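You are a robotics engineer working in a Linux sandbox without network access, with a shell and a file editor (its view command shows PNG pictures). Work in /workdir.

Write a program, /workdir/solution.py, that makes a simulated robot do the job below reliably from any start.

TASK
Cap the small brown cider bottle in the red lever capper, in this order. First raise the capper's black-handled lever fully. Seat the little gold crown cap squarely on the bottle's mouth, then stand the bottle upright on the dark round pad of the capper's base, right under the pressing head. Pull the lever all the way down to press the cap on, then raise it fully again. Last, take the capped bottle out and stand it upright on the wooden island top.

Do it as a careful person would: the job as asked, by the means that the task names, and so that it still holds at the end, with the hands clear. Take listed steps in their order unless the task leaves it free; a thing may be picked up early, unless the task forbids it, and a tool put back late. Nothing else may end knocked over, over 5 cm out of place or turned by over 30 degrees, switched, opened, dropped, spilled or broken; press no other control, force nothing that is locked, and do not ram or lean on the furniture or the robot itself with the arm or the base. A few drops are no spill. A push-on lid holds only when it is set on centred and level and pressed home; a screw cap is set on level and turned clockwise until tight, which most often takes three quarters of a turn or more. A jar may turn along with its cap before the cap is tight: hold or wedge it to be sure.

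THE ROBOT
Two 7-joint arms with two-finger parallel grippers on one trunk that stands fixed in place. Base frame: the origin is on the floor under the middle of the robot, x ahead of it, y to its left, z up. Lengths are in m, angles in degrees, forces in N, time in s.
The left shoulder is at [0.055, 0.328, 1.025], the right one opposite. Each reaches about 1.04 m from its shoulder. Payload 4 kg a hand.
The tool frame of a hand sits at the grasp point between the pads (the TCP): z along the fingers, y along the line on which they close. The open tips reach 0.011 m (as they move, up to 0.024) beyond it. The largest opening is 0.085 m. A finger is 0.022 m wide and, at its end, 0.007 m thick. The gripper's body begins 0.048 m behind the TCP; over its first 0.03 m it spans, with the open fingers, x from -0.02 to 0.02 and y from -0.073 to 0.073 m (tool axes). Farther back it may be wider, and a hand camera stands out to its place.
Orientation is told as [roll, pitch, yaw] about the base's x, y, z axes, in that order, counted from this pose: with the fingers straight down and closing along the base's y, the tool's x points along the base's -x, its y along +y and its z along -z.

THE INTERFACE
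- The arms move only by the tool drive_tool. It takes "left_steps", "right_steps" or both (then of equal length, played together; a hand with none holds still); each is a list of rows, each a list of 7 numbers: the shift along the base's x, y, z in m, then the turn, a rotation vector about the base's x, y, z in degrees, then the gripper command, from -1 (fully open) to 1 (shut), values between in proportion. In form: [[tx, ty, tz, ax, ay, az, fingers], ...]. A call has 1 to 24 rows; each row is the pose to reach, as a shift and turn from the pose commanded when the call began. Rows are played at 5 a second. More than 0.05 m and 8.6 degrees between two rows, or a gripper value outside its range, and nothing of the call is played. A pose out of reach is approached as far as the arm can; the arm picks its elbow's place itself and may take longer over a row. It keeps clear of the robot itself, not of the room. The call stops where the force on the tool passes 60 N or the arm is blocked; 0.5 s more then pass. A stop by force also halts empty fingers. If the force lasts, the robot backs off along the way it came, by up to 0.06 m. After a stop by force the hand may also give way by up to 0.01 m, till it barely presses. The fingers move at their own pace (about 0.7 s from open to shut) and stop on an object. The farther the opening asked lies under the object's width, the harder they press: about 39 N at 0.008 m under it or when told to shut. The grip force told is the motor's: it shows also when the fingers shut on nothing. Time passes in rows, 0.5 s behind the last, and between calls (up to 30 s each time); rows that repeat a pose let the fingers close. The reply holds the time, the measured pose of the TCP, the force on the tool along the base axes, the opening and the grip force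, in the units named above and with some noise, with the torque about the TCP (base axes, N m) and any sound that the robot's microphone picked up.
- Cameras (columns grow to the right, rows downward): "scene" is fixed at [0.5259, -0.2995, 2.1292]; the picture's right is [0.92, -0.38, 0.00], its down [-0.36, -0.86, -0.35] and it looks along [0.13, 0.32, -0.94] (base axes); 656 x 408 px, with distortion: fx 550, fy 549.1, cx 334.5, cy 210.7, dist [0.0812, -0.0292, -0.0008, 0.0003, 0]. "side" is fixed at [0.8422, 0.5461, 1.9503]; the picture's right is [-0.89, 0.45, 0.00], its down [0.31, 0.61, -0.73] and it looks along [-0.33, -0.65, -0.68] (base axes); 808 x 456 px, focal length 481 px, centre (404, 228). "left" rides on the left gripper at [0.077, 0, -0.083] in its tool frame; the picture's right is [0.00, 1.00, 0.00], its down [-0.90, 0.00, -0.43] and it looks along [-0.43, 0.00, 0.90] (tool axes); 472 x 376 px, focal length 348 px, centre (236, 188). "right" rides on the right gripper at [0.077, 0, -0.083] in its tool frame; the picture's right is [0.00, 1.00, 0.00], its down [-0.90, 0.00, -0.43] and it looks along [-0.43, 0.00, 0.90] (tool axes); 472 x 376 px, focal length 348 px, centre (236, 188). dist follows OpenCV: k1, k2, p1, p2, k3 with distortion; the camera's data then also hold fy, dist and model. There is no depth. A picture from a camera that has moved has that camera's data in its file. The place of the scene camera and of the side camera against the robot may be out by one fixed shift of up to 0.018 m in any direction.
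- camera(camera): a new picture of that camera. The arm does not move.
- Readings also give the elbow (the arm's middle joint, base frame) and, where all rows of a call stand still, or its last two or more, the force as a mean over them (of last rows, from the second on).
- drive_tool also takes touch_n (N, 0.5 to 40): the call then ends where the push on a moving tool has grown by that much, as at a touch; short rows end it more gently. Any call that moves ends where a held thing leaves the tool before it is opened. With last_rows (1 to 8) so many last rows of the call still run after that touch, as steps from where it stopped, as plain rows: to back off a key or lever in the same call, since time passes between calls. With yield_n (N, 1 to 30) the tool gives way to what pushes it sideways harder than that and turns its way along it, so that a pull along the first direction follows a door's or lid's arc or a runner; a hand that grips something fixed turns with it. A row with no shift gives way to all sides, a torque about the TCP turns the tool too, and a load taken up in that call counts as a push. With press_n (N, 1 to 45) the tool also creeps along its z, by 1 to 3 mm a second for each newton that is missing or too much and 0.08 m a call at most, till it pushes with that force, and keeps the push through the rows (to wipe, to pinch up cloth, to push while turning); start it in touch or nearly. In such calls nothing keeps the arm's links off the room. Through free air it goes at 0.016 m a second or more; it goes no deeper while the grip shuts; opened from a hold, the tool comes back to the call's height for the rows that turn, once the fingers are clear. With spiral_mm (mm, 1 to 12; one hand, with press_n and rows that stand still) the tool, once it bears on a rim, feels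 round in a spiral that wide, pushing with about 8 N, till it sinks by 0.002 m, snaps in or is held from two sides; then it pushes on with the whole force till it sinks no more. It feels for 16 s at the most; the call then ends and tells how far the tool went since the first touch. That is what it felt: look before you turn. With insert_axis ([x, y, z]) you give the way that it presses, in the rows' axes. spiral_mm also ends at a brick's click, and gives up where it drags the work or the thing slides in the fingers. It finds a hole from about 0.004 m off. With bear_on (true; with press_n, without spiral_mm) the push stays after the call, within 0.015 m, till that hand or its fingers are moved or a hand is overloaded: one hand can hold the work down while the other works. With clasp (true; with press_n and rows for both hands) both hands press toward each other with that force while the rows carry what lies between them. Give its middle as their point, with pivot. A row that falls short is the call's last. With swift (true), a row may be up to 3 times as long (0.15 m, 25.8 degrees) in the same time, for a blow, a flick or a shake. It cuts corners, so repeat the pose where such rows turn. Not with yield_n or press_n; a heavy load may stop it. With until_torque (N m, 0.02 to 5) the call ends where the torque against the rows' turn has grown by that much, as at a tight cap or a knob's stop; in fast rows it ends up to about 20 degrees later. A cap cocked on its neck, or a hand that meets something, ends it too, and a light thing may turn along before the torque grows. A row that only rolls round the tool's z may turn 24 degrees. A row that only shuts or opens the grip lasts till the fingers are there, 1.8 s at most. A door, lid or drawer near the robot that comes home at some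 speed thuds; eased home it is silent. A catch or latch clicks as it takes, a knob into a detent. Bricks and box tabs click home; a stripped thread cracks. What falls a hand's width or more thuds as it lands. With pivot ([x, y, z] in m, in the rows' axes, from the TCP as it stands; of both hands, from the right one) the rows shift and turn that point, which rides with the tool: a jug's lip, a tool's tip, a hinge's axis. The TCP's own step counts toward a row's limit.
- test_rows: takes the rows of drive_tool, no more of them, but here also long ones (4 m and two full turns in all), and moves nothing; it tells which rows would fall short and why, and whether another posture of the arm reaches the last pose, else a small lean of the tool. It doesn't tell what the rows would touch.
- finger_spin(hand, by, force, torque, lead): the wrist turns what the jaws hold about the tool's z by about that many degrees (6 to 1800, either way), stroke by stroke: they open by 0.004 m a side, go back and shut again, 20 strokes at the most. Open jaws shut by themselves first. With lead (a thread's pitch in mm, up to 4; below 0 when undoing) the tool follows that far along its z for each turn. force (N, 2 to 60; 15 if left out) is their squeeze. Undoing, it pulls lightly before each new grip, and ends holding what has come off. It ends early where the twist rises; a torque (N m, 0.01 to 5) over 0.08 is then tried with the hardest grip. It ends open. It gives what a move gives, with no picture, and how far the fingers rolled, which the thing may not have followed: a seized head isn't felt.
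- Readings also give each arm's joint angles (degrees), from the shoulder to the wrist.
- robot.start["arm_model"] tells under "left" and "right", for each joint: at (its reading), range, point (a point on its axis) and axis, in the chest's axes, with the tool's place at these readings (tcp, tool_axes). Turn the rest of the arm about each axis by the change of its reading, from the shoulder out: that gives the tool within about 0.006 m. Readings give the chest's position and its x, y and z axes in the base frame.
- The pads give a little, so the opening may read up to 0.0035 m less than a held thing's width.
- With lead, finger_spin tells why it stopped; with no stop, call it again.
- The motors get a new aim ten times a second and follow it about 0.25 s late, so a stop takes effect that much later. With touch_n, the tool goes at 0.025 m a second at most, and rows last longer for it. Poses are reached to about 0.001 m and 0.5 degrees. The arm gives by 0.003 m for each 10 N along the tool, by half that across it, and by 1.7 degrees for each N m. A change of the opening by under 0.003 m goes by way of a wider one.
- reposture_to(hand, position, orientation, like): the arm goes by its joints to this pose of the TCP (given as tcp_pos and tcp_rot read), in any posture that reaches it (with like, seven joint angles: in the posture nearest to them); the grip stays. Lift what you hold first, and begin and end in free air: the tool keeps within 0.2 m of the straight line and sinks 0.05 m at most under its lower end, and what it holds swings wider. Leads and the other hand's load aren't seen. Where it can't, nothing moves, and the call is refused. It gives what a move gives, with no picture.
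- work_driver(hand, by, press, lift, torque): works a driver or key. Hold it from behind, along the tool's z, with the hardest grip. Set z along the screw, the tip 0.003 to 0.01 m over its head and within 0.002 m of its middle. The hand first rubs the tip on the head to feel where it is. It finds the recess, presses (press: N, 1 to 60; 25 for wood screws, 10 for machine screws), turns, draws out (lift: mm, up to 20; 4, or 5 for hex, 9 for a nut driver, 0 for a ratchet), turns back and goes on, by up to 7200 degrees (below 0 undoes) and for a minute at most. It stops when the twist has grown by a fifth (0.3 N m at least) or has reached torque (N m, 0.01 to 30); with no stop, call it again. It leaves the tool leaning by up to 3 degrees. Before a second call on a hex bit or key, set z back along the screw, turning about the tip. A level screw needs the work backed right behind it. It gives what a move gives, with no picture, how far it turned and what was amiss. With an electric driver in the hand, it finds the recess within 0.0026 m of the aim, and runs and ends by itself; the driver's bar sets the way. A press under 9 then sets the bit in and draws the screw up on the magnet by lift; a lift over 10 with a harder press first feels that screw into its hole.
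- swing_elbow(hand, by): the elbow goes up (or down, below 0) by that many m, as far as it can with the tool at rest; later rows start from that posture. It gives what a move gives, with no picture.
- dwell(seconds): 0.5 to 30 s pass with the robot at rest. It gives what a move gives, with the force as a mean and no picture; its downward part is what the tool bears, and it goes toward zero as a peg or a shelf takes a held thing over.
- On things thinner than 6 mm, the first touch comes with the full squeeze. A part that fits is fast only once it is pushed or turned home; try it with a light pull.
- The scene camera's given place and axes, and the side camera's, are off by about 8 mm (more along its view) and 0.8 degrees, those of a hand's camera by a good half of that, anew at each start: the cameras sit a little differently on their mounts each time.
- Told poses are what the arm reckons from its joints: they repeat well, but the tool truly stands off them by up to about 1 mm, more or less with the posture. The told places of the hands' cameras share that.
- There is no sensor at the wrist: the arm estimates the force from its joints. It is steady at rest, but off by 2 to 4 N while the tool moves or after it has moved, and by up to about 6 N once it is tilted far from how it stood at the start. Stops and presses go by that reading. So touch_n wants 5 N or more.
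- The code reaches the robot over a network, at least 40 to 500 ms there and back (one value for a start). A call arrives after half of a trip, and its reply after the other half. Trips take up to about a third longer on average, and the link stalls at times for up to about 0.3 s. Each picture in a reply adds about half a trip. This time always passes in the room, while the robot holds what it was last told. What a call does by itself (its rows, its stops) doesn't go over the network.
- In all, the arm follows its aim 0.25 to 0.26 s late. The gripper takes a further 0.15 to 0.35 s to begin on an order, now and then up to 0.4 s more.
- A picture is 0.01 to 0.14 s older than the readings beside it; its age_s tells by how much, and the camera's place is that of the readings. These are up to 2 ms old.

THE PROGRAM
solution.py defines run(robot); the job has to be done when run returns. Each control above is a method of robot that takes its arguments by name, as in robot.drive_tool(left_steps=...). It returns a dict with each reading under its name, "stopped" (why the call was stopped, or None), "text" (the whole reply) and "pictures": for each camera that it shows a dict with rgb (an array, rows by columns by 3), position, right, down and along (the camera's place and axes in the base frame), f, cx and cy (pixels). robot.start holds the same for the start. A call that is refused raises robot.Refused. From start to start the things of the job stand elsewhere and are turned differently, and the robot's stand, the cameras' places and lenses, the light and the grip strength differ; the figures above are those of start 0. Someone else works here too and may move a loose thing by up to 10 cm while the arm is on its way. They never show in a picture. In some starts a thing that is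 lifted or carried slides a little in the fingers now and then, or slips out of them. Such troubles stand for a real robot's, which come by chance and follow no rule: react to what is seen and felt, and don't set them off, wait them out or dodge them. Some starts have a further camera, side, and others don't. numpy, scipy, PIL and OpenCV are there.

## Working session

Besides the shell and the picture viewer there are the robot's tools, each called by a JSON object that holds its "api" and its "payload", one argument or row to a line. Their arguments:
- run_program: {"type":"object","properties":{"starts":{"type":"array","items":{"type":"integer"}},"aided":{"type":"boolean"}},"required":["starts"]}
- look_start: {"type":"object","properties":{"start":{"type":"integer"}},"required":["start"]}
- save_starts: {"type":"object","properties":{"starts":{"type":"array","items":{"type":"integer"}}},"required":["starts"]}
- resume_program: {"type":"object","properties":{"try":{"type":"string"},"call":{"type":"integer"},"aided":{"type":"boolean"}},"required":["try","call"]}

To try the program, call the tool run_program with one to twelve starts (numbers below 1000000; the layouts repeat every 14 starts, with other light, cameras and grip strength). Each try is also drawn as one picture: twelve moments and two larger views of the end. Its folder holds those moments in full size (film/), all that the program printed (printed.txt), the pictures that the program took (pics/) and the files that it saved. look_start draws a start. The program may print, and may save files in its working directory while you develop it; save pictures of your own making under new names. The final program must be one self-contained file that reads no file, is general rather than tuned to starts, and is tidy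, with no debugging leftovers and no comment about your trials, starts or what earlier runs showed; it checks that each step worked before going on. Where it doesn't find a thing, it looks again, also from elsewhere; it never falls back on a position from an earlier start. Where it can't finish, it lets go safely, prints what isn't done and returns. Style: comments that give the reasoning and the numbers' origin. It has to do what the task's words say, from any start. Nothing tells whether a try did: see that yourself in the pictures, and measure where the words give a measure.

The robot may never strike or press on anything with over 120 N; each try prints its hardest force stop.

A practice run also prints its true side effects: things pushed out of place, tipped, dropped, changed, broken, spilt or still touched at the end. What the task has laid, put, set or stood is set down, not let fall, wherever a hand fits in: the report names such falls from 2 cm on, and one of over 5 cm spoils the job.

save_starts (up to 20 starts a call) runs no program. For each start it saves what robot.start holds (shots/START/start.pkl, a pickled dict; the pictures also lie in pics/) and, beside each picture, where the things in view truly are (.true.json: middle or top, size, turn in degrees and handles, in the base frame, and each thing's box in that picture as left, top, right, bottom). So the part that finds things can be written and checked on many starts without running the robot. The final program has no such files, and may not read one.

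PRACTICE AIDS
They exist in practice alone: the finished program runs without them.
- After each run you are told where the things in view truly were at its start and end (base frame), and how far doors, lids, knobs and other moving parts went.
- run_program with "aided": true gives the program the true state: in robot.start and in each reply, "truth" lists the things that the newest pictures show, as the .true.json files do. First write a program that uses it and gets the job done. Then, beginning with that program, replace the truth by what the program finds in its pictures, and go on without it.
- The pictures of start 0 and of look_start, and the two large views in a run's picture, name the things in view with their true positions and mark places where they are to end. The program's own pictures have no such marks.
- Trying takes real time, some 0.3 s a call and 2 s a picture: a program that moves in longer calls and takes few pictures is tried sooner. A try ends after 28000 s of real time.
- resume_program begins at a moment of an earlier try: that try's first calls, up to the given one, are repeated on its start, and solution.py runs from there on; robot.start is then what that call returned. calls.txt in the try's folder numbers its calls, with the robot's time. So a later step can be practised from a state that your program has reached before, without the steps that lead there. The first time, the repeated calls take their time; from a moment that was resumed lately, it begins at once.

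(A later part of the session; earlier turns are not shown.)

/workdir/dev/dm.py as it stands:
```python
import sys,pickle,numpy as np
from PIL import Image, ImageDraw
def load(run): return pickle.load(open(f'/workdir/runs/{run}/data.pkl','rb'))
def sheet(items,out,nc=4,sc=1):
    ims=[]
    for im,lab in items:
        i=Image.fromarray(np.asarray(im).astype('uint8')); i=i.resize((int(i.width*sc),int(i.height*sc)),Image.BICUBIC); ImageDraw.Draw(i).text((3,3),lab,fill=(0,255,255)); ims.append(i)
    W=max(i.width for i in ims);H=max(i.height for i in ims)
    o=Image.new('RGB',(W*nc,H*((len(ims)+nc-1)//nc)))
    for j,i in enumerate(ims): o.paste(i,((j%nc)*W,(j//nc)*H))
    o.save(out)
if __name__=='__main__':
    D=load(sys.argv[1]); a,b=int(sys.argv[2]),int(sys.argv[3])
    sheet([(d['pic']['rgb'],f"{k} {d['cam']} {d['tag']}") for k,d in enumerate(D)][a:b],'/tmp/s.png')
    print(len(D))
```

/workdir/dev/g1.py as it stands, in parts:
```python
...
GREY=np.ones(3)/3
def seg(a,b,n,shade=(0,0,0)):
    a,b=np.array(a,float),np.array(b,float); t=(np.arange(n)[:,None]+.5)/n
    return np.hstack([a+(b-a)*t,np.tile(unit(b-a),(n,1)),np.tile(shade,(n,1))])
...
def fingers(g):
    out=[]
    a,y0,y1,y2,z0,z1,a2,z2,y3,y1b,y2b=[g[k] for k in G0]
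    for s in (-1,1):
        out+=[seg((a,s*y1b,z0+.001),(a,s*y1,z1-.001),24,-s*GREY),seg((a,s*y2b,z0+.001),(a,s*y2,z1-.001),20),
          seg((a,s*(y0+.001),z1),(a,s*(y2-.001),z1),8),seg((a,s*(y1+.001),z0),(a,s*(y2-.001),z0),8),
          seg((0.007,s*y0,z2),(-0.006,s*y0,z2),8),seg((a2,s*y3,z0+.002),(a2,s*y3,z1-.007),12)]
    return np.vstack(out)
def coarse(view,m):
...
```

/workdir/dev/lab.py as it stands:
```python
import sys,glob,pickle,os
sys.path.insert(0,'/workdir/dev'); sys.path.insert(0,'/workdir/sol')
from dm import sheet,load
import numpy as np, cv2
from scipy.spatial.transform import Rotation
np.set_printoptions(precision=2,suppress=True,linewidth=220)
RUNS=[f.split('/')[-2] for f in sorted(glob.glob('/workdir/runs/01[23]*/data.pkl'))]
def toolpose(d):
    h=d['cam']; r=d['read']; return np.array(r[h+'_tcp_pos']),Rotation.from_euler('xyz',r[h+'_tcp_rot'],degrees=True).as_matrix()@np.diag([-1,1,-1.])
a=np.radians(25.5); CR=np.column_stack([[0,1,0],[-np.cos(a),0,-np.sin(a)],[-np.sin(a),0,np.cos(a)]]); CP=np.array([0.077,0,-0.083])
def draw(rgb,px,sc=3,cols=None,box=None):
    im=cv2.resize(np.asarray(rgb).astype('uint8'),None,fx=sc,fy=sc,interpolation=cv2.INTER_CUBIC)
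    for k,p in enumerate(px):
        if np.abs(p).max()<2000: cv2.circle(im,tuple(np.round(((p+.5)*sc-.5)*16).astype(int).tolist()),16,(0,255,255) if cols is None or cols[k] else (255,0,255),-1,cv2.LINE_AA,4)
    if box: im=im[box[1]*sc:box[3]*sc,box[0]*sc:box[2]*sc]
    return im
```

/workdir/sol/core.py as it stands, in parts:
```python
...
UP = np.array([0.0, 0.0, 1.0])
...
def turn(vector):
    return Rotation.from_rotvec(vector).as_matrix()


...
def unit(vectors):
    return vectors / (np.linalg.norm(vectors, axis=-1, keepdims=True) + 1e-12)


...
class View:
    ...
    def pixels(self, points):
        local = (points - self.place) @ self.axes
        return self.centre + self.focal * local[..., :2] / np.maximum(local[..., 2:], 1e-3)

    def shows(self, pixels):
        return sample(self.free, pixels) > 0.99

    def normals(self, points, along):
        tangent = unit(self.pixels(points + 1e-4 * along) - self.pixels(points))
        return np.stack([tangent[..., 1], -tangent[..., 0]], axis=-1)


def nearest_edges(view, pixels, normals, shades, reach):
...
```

View /tmp/s1.png

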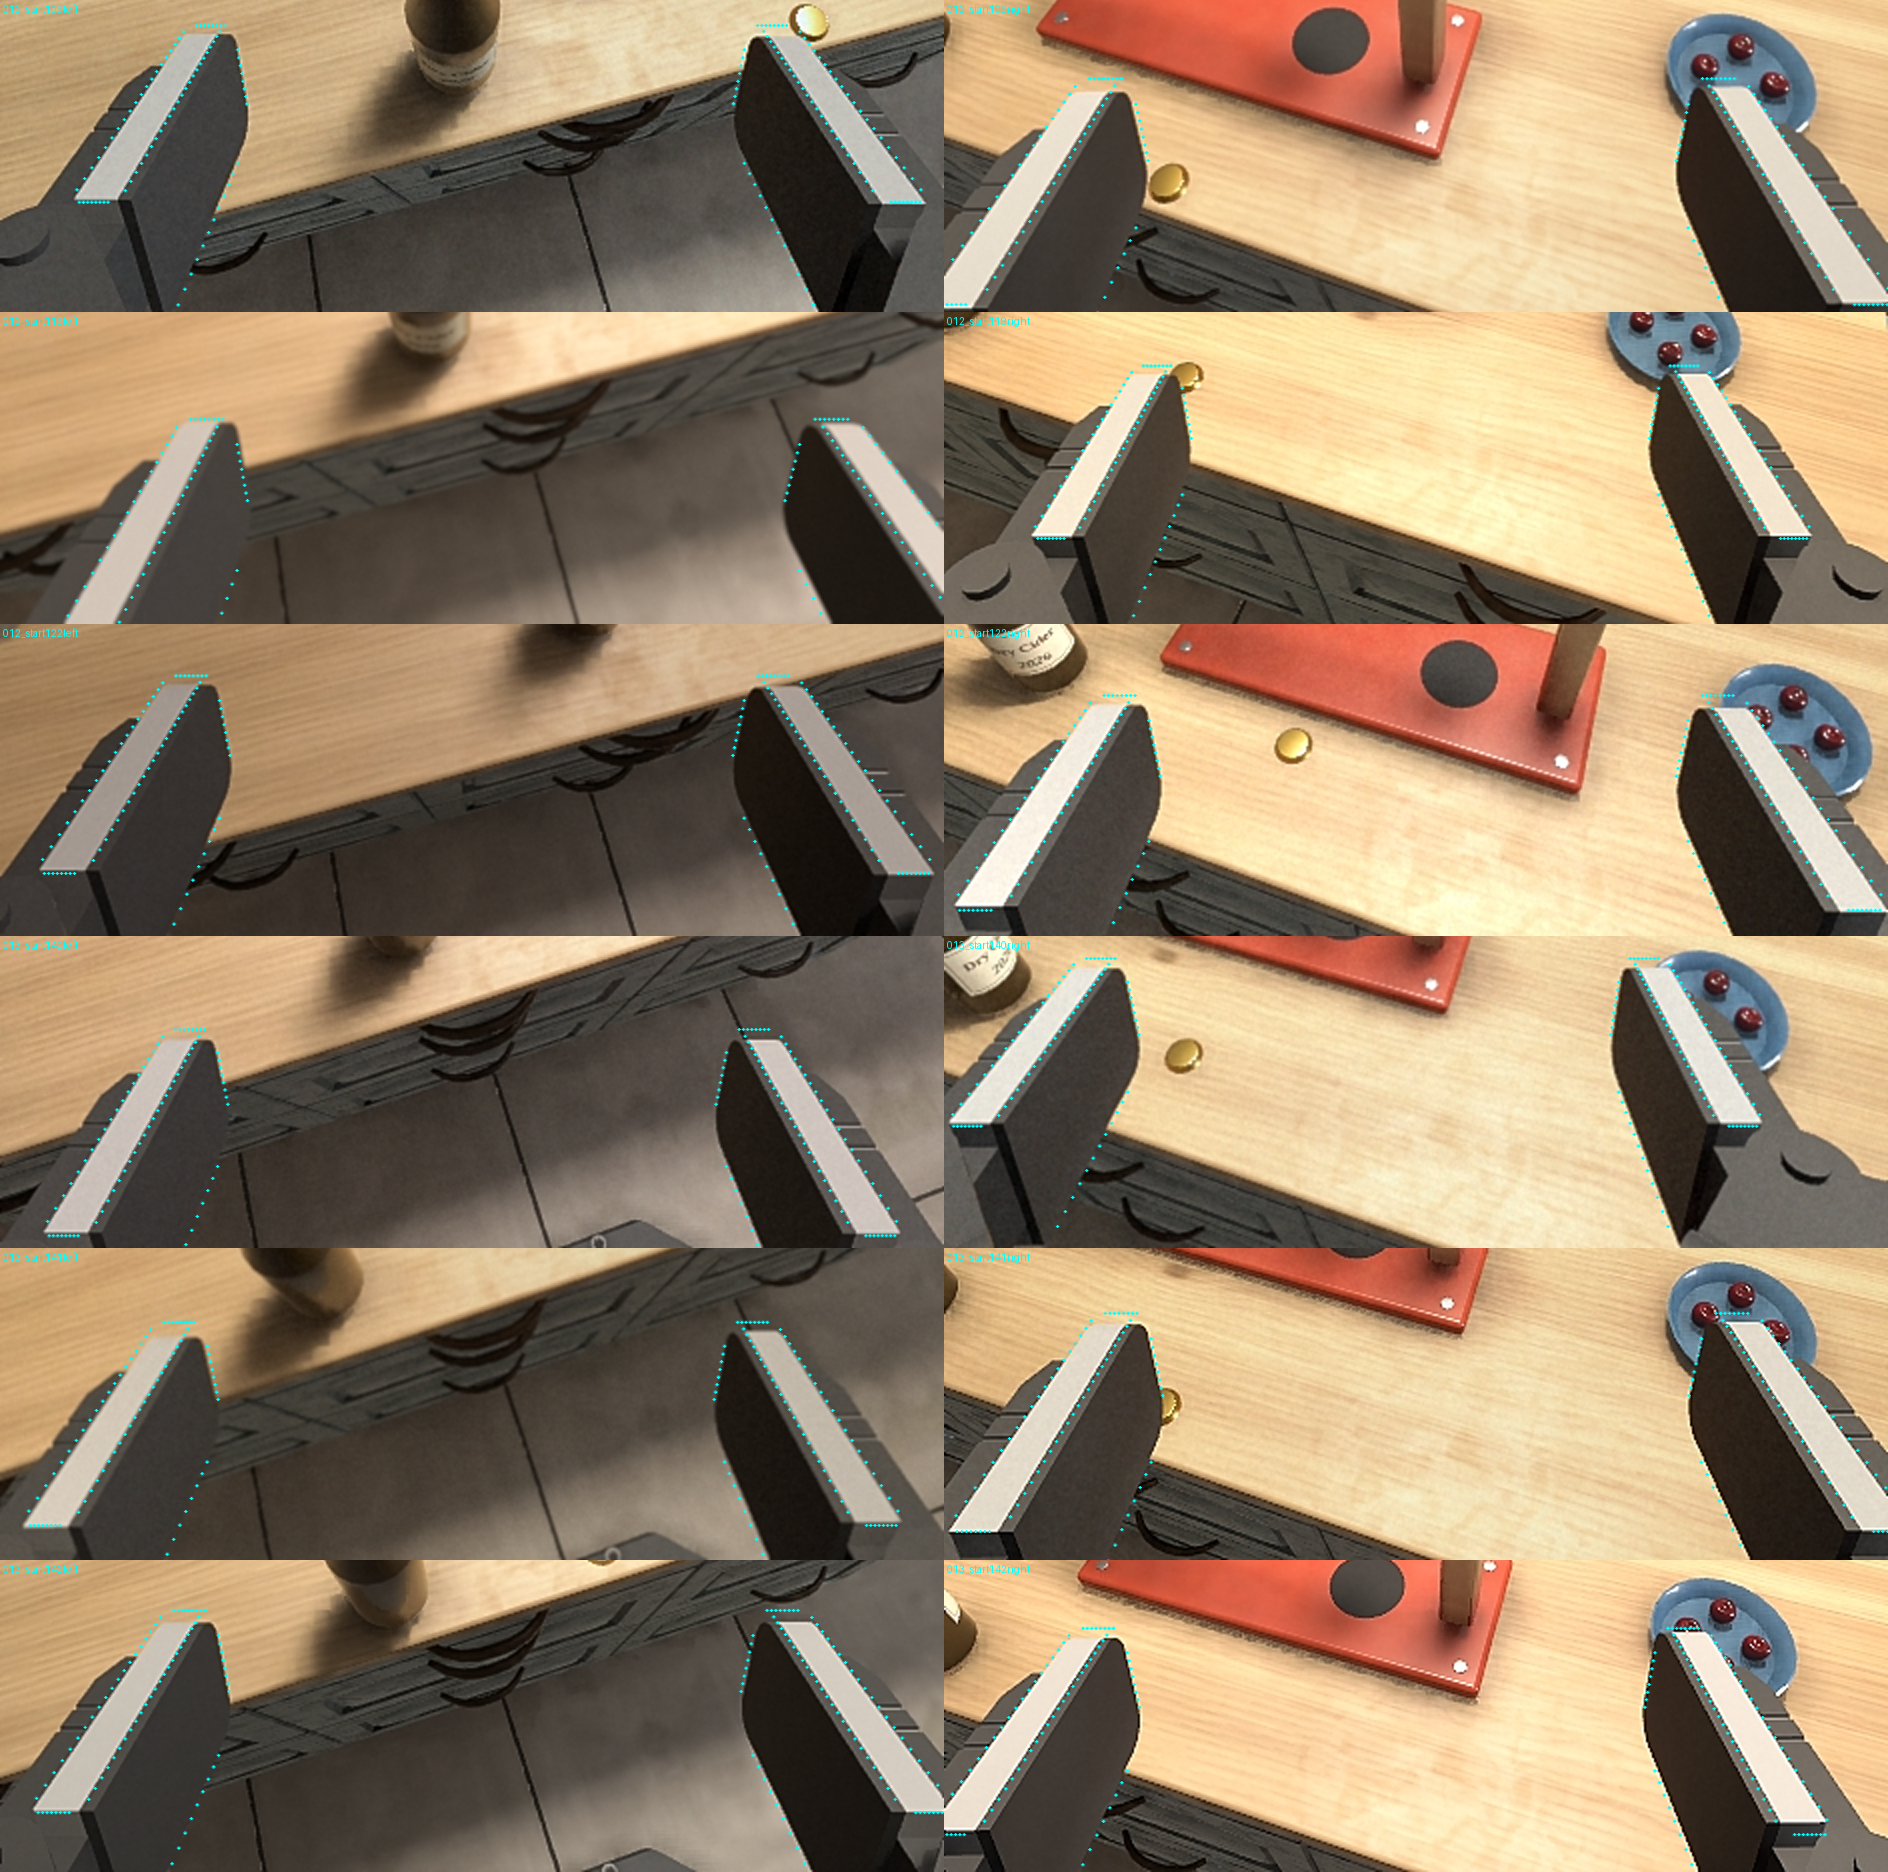

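```bash
cd /workdir/dev; cat > g2.py <<'E'
from lab import *
from core import *
import g1
from g1 import seg,GREY
RED=np.array([1.,-1,0])/2
G=dict(g1.G0); G.update(z1=0.008,z2=0.0095,y1=0.0445,y1b=0.0445,y2=.0495,y2b=.0495,a2=-0.0105)
G.update(pw=0.064,pl=0.169,pz=0.019,pwb=0.065,plb=0.17,pzb=0.002,pc=0.155,pr=0.035,padz=0.02,
  br=0.031,bs=0.128,bn=0.19,bnr=0.0118,bl=0.013,bh=0.0082,cb=0.0152,ct=0.0125,ch=0.006,
  rr=0.008,hr=0.0125,h0=0.21,h1=0.32,k0=-0.0055,k1=0.006,r0=-0.001,r1=-0.005)
FIX=('y0','a')
def ring(c,r,n,shade=(0,0,0),t0=0,t1=2*np.pi):
    t=t0+(t1-t0)*(np.arange(n)+.5)/n; d=np.column_stack([np.cos(t),np.sin(t),0*t])
    return np.hstack([c+r*d,np.cross(UP,d),np.tile(shade,(n,1))])
def plate(g,o,eye,eye0,pad=True):
    out=[]; c=o+[0,g['pc'],0]
    for n,hw,hl,k in (((1,0,0),'pw','pl',24),((-1,0,0),'pw','pl',24),((0,1,0),'pl','pw',10),((0,-1,0),'pl','pw',10)):
        n=np.array(n,float); t=np.cross(UP,n); b=(eye0-c)@n>G[hw]
        m=c+n*g[hw+'b'*int(b)]+UP*g['pz'+'b'*int(b)]; L=G[hl]-0.008
        out.append(seg(m-t*L,m+t*L,k,RED))
    if pad: out.append(ring(o+[0,0.085,g['padz']],g['pr'],40,-RED))
    return np.vstack(out)
def cone(a,b,ra,rb,eye,n,shade=(0,0,0),t0=0.05,t1=0.95):
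    ax=unit(b-a); L=np.linalg.norm(b-a); e=eye-a; h=e@ax; D=np.linalg.norm(e-h*ax); u=(e-h*ax)/D; w=np.cross(ax,u)
    c=np.clip((ra-h*(ra-rb)/L)/D,-.999,.999); out=[]
    for s in (1,-1):
        d=c*u+s*np.sqrt(1-c*c)*w; p,q=a+ra*d,b+rb*d; p,q=p+(q-p)*t0,p+(q-p)*t1
        out.append(seg(p,q,n,shade) if s>0 else seg(q,p,n,shade))
    return np.vstack(out)
def bottle(g,o,eye):
    P=lambda z:o+UP*z
    return np.vstack([cone(P(0.005),P(g['bs']),g['br'],g['br'],eye,20),cone(P(g['bs']),P(g['bn']),g['br'],g['bnr'],eye,16),cone(P(g['bn']),P(0.23),g['bnr'],g['bnr'],eye,10)])
def mouth(g,o): return np.vstack([ring(o+UP*.24,g['bh'],32,-GREY),ring(o+UP*.24,g['bl'],32)])
def cap(g,o): return np.vstack([ring(o,g['cb'],32),ring(o+UP*g['ch'],g['ct'],32)])
def lever(g,piv,e,eye):
    e=np.radians(e); u=np.array([0,np.cos(e),np.sin(e)]); n=np.array([0,-np.sin(e),np.cos(e)]); P=lambda a,b:piv+a*u+b*n
    a,b=P(g['h0'],g['k0']),P(g['h1'],g['k1'])
    ax=unit(b-a); v=unit(np.cross(ax,eye-b)); f=np.cross(v,ax)
    ends=[]
    for p in (a,b):
        s=1 if (p is a or (eye-b)@ax<0) else -1
        q=p+f*g['hr']*0.97; ends.append(seg(q-v*.004,q+v*.004,5))
    return np.vstack([cone(a,b,g['hr'],g['hr'],eye,24),cone(P(0.04,g['r0']),P(0.2,g['r1']),g['rr'],g['rr'],eye,24,t0=.5)]+ends)
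def model(g,d,eye,eye0):
    T=d['truth']; t=d['tag']; piv=np.array(T['bottle capper lever']['pivot']); o=piv-UP*.3; out=[]
    bo=np.array(T['small cider bottle']['centre'])-UP*.12; co=np.array(T['crown cap']['centre'])-UP*.003
    if t in('survey','pad','park'): out.append(plate(g,o,eye,eye0))
    if t in('lever_pre','lever_top') or (t=='survey' and d['cam']=='right'): out.append(lever(g,piv,2-T['bottle capper lever']['now'],eye))
    if t in('in_near0','in_near1','out_near0','in_far','in_near2'): out.append(bottle(g,bo,eye))
    if t in('mouth_far','mouth_near'): out.append(mouth(g,bo))
    if t in('cap_far','cap_near'): out.append(cap(g,co))
    return np.vstack(out)
TAGS=('survey','pad','park','lever_pre','lever_top','in_near0','in_near1','out_near0','in_far','mouth_far','mouth_near','cap_far','cap_near')
def mkview(d,m,tool=False):
    p,Q=(np.zeros(3),np.eye(3)) if tool else toolpose(d); v=d.get('v') or View(d['pic'],0,0); d['v']=v
    v.place=p+Q@(CP+m[:3]); v.axes=Q@CR@turn(m[3:]); return v
def fingermask(d,m):
    v=mkview(d,m,True); w=d['read'][d['cam']+'_width']/2; tip=0.011+0.013*(1-(w/.0425)**2); mask=np.ones(v.rgb.shape[:2],np.uint8)
    for s in (-1,1):
        P=np.array([(x,s*y,z) for x in(-.012,.012) for y,z in((w-.001,tip+.001),(w+.009,tip+.001),(w+.03,tip-.04),(w-.001,tip-.06),(w+.06,tip-.06))])
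        cv2.fillConvexPoly(mask,cv2.convexHull(v.pixels(P).astype(np.int32)),0)
    mask[:2]=mask[-2:]=0; mask[:,:2]=mask[:,-2:]=0; return mask.astype(np.float32)
if __name__=='__main__':
    M=pickle.load(open('m0.pkl','rb')); OBS={}
    for run in RUNS:
        D=load(run)
        for h in ('left','right'):
            if (run,h) in (('012_start119','left'),('013_start146','left')):
                s,_=g1.coarse(View([d for d in D if d['cam']==h and d['tag']=='survey'][0]['pic'],CP+M[run,h][:3],CR),g1.fingers(G)); M[run,h][:3]+=s
            o=[];seen=set()
            for d in D:
                if d['cam']==h and d['tag'] in TAGS and d['tag'] not in seen: seen.add(d['tag']); o.append((d,False))
            o.append((dict(o[0][0]),True)); OBS[run,h]=o
        del D
    keys=[k for k in G if k not in FIX]; g=dict(G); cams=list(OBS)
    def pts(g,d,tool,m,eye0):
        v=mkview(d,m,tool); return v,(g1.fingers(g) if tool else model(g,d,v.place,eye0))
    for it,reach in enumerate((6,6,5,4,3,3,2,2,2,2)):
        N=len(keys)+6*len(cams); H=np.zeros((N,N)); b=np.zeros(N); stats={}
        for ci,c in enumerate(cams):
            m=M[c]
            for d,tool in OBS[c]:
                fm=None if tool else fingermask(d,m)
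                eye0=mkview(d,m,tool).place.copy(); v,P=pts(g,d,tool,m,eye0)
                if fm is not None: v.free=fm
                px=v.pixels(P[:,:3]); n=v.normals(P[:,:3],P[:,3:6]); off,st=nearest_edges(v,px,n,P[:,6:],reach+(0 if tool else 1))
                ok=v.shows(px)&(st>2.5); sig=(0.25 if tool else 0.5+v.focal*0.0006/np.linalg.norm(P[:,:3]-v.place,axis=1))
                w=ok/(1+(off/(sig*max(1,reach/1.5)))**2)/sig**2*(1 if tool else 0.2)
                J=np.zeros((len(P),N))
                for k,key in enumerate(keys):
                    if (key in g1.G0)!=tool: continue
                    v2,P2=pts({**g,key:g[key]+1e-5},d,tool,m,eye0); J[:,k]=((v2.pixels(P2[:,:3])-px)*n).sum(1)/1e-5
                for k in range(6):
                    v2,P2=pts(g,d,tool,m+1e-5*np.eye(6)[k],eye0); J[:,len(keys)+6*ci+k]=((v2.pixels(P2[:,:3])-px)*n).sum(1)/1e-5
                H+=J.T@(J*w[:,None]); b+=J.T@(w*off); stats.setdefault('fing' if tool else d['tag'],[]).append(np.median(np.abs(off[ok])) if ok.any() else np.nan)
        x=np.r_[[g[k]-G[k] for k in keys],np.concatenate([M[c] for c in cams])]; pr=np.r_[np.full(len(keys),.003),np.tile([.005]*3+[.008]*3,len(cams))]**-2
        dx=np.linalg.solve(H+np.diag(pr),b-pr*x)
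        for k,key in enumerate(keys): g[key]+=dx[k]
        for ci,c in enumerate(cams): M[c]=M[c]+dx[len(keys)+6*ci:][:6]
    print({k:round(float(np.nanmean(s)),2) for k,s in stats.items()}); print({k:round(float(v)*1000,2) for k,v in g.items()})
    A=np.array([np.r_[M[c][:3]*1000,np.degrees(M[c][3:])] for c in cams]); print(A); print('mean',A.mean(0),'sd',A.std(0))
    pickle.dump((g,M),open('g2.pkl','wb'))
    it=[]
    for c in cams[4:6]:
        for d,tool in OBS[c]:
            v,P=pts(g,d,tool,M[c],mkview(d,M[c],tool).place.copy()); px=v.pixels(P[:,:3]); it.append((draw(v.rgb,px,1),d['tag']))
    sheet(it,'/tmp/s1.png',4)
E
time python g2.py
```

```text
{'survey': 0.27, 'cap_far': 0.74, 'cap_near': 0.95, 'mouth_far': 0.75, 'mouth_near': 1.07, 'fing': 0.09, 'lever_pre': 0.59, 'lever_top': 0.76, 'pad': 0.27, 'in_far': 0.4, 'in_near0': 0.74, 'in_near1': 0.87, 'out_near0': 0.68, 'park': 0.26}
{'a': 11.0, 'y0': 42.5, 'y1': 44.01, 'y2': 49.14, 'z0': -26.44, 'z1': 7.77, 'a2': -10.91, 'z2': 10.83, 'y3': 42.58, 'y1b': 44.02, 'y2b': 49.13, 'pw': 68.21, 'pl': 176.69, 'pz': 17.98, 'pwb': 67.74, 'plb': 177.47, 'pzb': 11.53, 'pc': 166.07, 'pr': 33.26, 'padz': 20.2, 'br': 30.42, 'bs': 129.73, 'bn': 193.35, 'bnr': 12.62, 'bl': 13.63, 'bh': 8.66, 'cb': 12.84, 'ct': 12.61, 'ch': 3.76, 'rr': 7.4, 'hr': 11.49, 'h0': 204.57, 'h1': 315.2, 'k0': -5.3, 'k1': 3.88, 'r0': -0.52, 'r1': -5.39}
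[[ -3.6   -2.62  -2.18  -0.3   -0.36  -0.17]
 [ -1.51   1.73   9.98  -0.65  -0.32   0.48]
 [ -0.13  -6.6   10.43   0.26  -0.28  -0.08]
 [  4.65  -0.32  -6.49  -0.21  -0.15   0.1 ]
 [ -1.95  -1.44   2.98  -0.37  -0.18  -0.2 ]
 [ -1.33  -0.79   6.56  -0.13   0.01  -0.35]
 [  5.57  -0.16   2.46   0.04   0.05  -0.07]
 [ -2.89   7.07  -6.28   0.28   0.11  -0.04]
 [  1.49   2.52   2.59   0.26  -0.51   0.62]
 [ -3.04  -0.71   8.53  -0.62  -0.31   0.25]
 [ -3.97  -1.78   4.1    0.15  -0.22   0.06]
 [ -0.87   3.92   3.4    0.13   0.27   0.44]
 [ -2.31   7.     5.33  -0.23   0.18   0.26]
 [ -0.05  -1.29  10.42  -0.57  -0.48  -0.45]
 [  0.92  -5.45  -2.13  -0.38  -0.28  -0.26]
 [  1.37   4.5   -5.61   0.04   0.53  -0.24]
 [  1.91  -3.35  -2.4   -0.37   0.27   0.05]
 [ -0.38   0.18  -2.79   0.6   -0.15  -0.24]
 [-11.03  -1.09  10.19  -0.01   0.16   0.35]
 [ -3.65  -1.8   -0.2   -0.05  -0.04   0.27]
 [  2.71   0.85  -3.07  -0.24  -0.05   0.3 ]
 [  1.04   1.6   -6.96   0.34  -0.1    0.07]
 [ -4.63  -1.97   0.1    0.36  -0.08   0.79]
 [  3.21  -2.2   -6.74   0.21  -0.31  -0.21]
 [  4.38  -0.56   4.04   0.18  -0.06  -0.27]
 [ -5.83  -2.91   0.91  -0.03  -0.07   0.08]]
mean [-0.77 -0.22  1.43 -0.05 -0.09  0.06] sd [3.59 3.21 5.61 0.32 0.24 0.31]
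real	0m38.854s
user	1m12.361s
sys	0m0.922s
```

View /tmp/s1.png

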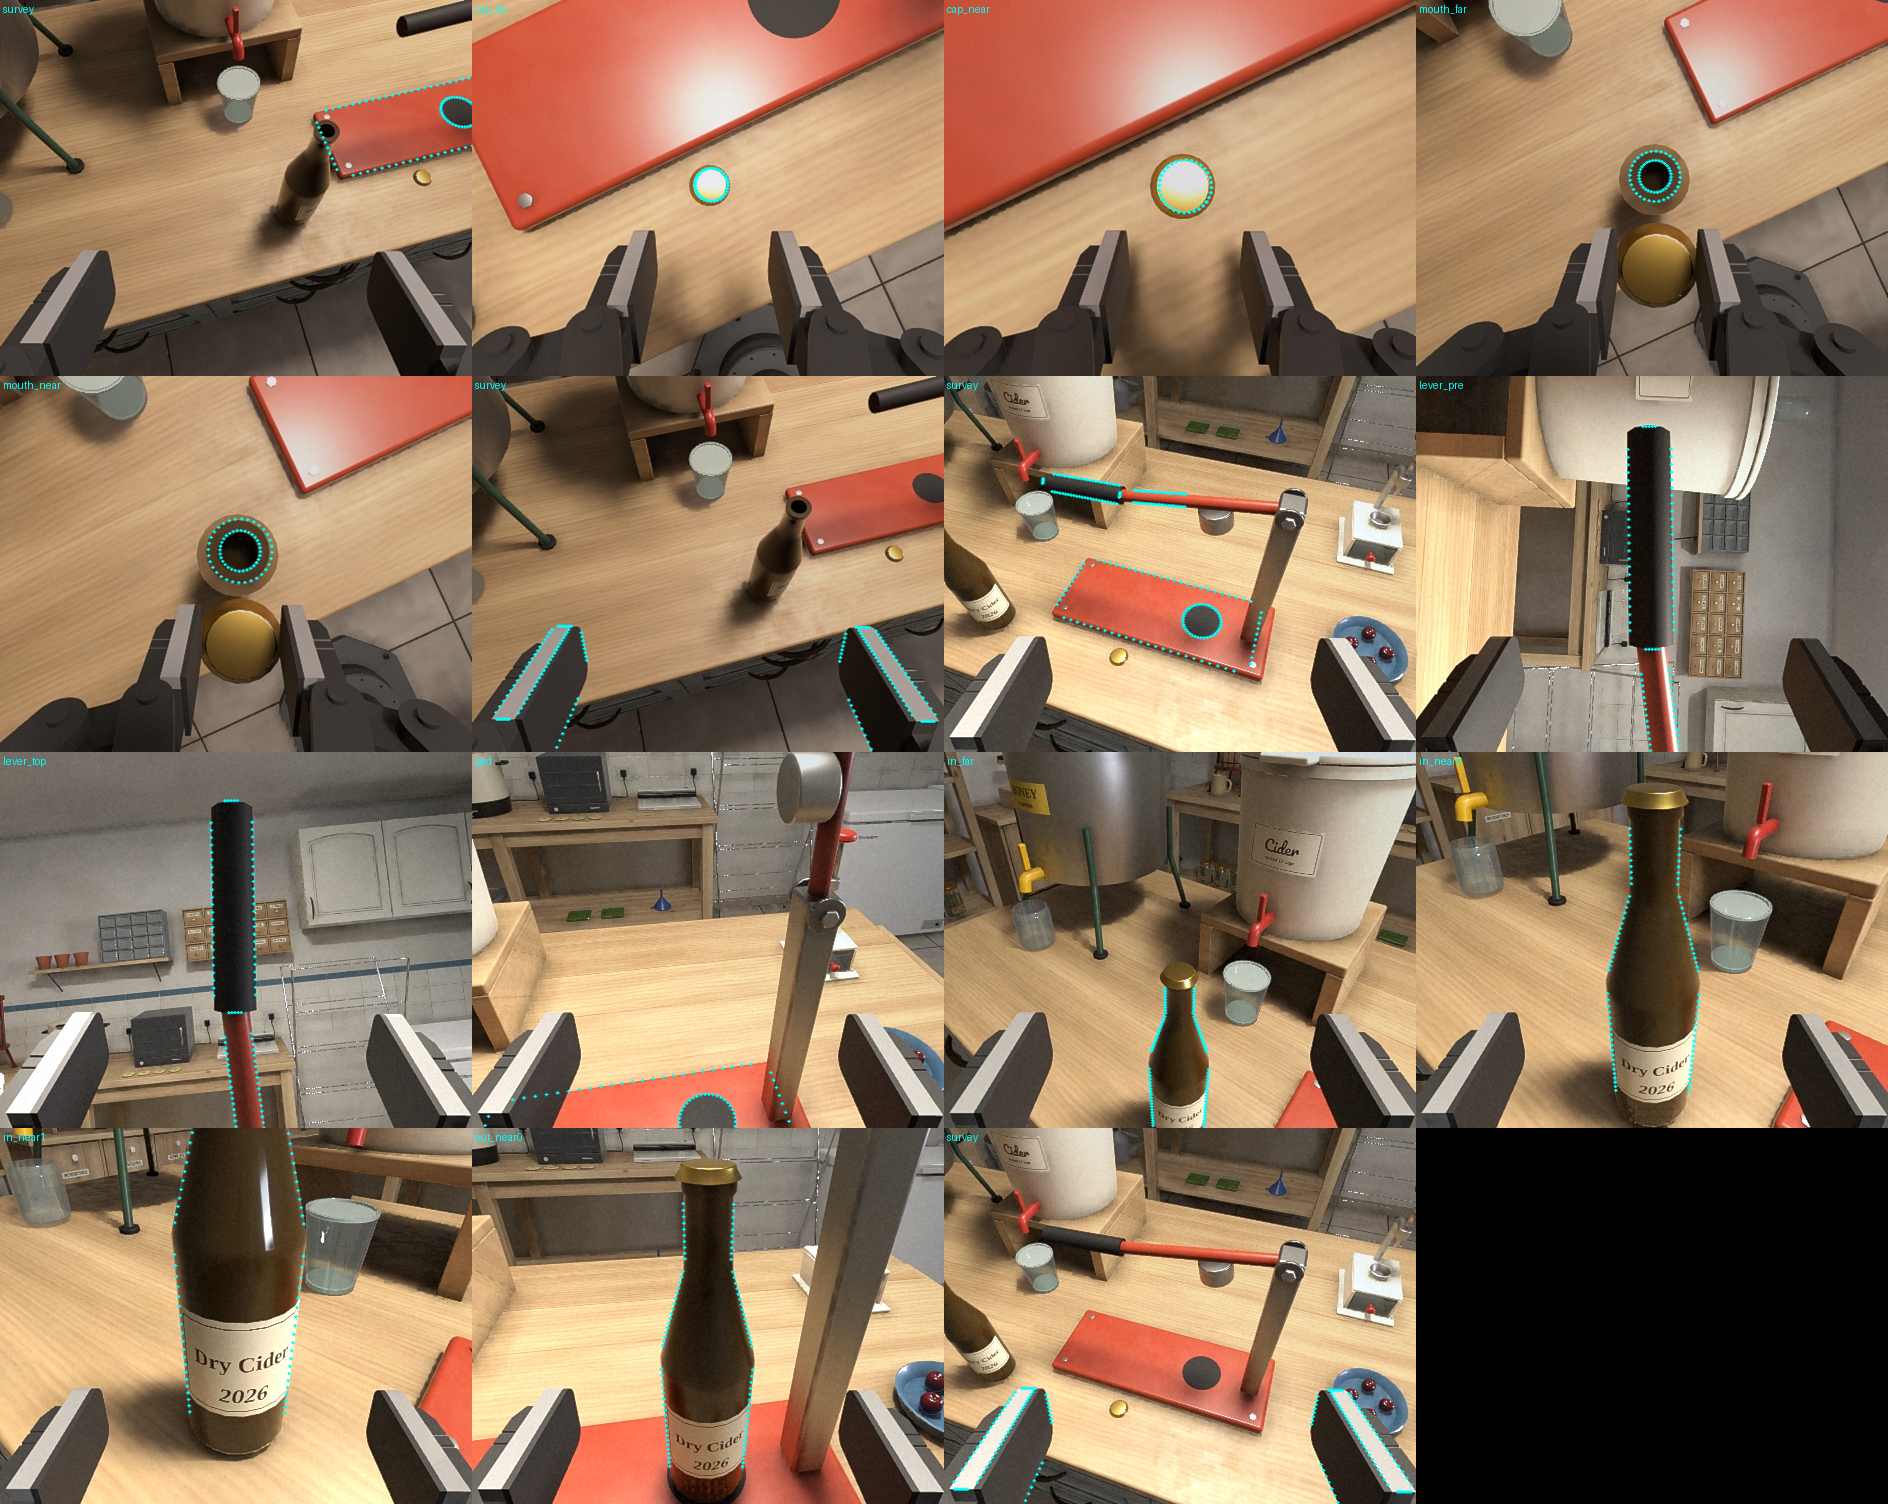

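```bash
cd /workdir/dev; sed -i "s/pw=0.064,pl=0.169,pz=0.019,pwb=0.065,plb=0.17,pzb=0.002,pc=0.155,pr=0.035/pw=0.069,pl=0.189,pz=0.019,pwb=0.070,plb=0.19,pzb=0.002,pc=0.155,pr=0.0333/; s/h0=0.21,h1=0.32,k0=-0.0055,k1=0.006/h0=0.2046,h1=0.315,k0=-0.0053,k1=0.004/; s/ring(o,g\['cb'\],32),ring(o+UP\*g\['ch'\],g\['ct'\],32)/ring(o,g['cb'],32,(0,0,1)),ring(o+UP*g['ch'],g['ct'],32,-GREY)/; s/M=pickle.load(open('m0.pkl','rb')); OBS/M=pickle.load(open('g2.pkl','rb'))[1]; OBS/; s/if (run,h) in (('012_start119','left'),('013_start146','left'))/if 0/; s/(6,6,5,4,3,3,2,2,2,2)/(3,3,2,2,2,2,1.5,1.5)/; s/z1=0.008,z2=0.0095,y1=0.0445,y1b=0.0445,y2=.0495,y2b=.0495,a2=-0.0105/z1=0.0078,z2=0.0108,y1=0.044,y1b=0.044,y2=.0491,y2b=.0491,a2=-0.011/; s/bl=0.013,bh=0.0082/bl=0.0136,bh=0.0087/; s/br=0.031,bs=0.128,bn=0.19,bnr=0.0118/br=0.0305,bs=0.13,bn=0.193,bnr=0.0125/;s/rr=0.008,hr=0.0125/rr=0.0075,hr=0.0115/; s/print(A); //; s/cams\[4:6\]/cams[6:8]/" g2.py; cat >> g2.py <<'E'
    it=[]
    for c,tag,box in ((cams[7],'survey',(40,140,290,280)),(cams[6],'survey',(160,40,410,180)),(cams[7],'pad',(130,190,380,330)),(cams[6],'park',(170,60,420,200))):
        d=[d for d,t in OBS[c] if d['tag']==tag][0]; v,P=pts(g,d,False,M[c],mkview(d,M[c]).place.copy()); it.append((draw(v.rgb,v.pixels(P[:,:3]),4,box=box),tag))
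    sheet(it,'/tmp/s2.png',2)
E
python g2.py
```

```text
{'survey': 0.26, 'cap_far': 0.7, 'cap_near': 0.89, 'mouth_far': 0.74, 'mouth_near': 0.96, 'fing': 0.08, 'lever_pre': 0.59, 'lever_top': 0.73, 'pad': 0.28, 'in_far': 0.39, 'in_near0': 0.72, 'in_near1': 0.81, 'out_near0': 0.68, 'park': 0.25}
{'a': 11.0, 'y0': 42.5, 'y1': 44.0, 'y2': 49.13, 'z0': -26.39, 'z1': 7.83, 'a2': -10.94, 'z2': 10.9, 'y3': 42.59, 'y1b': 44.01, 'y2b': 49.11, 'pw': 69.46, 'pl': 188.9, 'pz': 16.44, 'pwb': 67.82, 'plb': 189.1, 'pzb': 11.93, 'pc': 154.68, 'pr': 33.25, 'padz': 20.36, 'br': 30.43, 'bs': 129.73, 'bn': 193.48, 'bnr': 12.6, 'bl': 13.63, 'bh': 8.65, 'cb': 12.83, 'ct': 15.72, 'ch': 3.45, 'rr': 7.4, 'hr': 11.47, 'h0': 204.6, 'h1': 315.17, 'k0': -5.28, 'k1': 3.88, 'r0': -0.51, 'r1': -5.36}
mean [-0.8  -0.23  1.49 -0.04 -0.09  0.06] sd [3.59 3.21 5.6  0.32 0.24 0.31]
```

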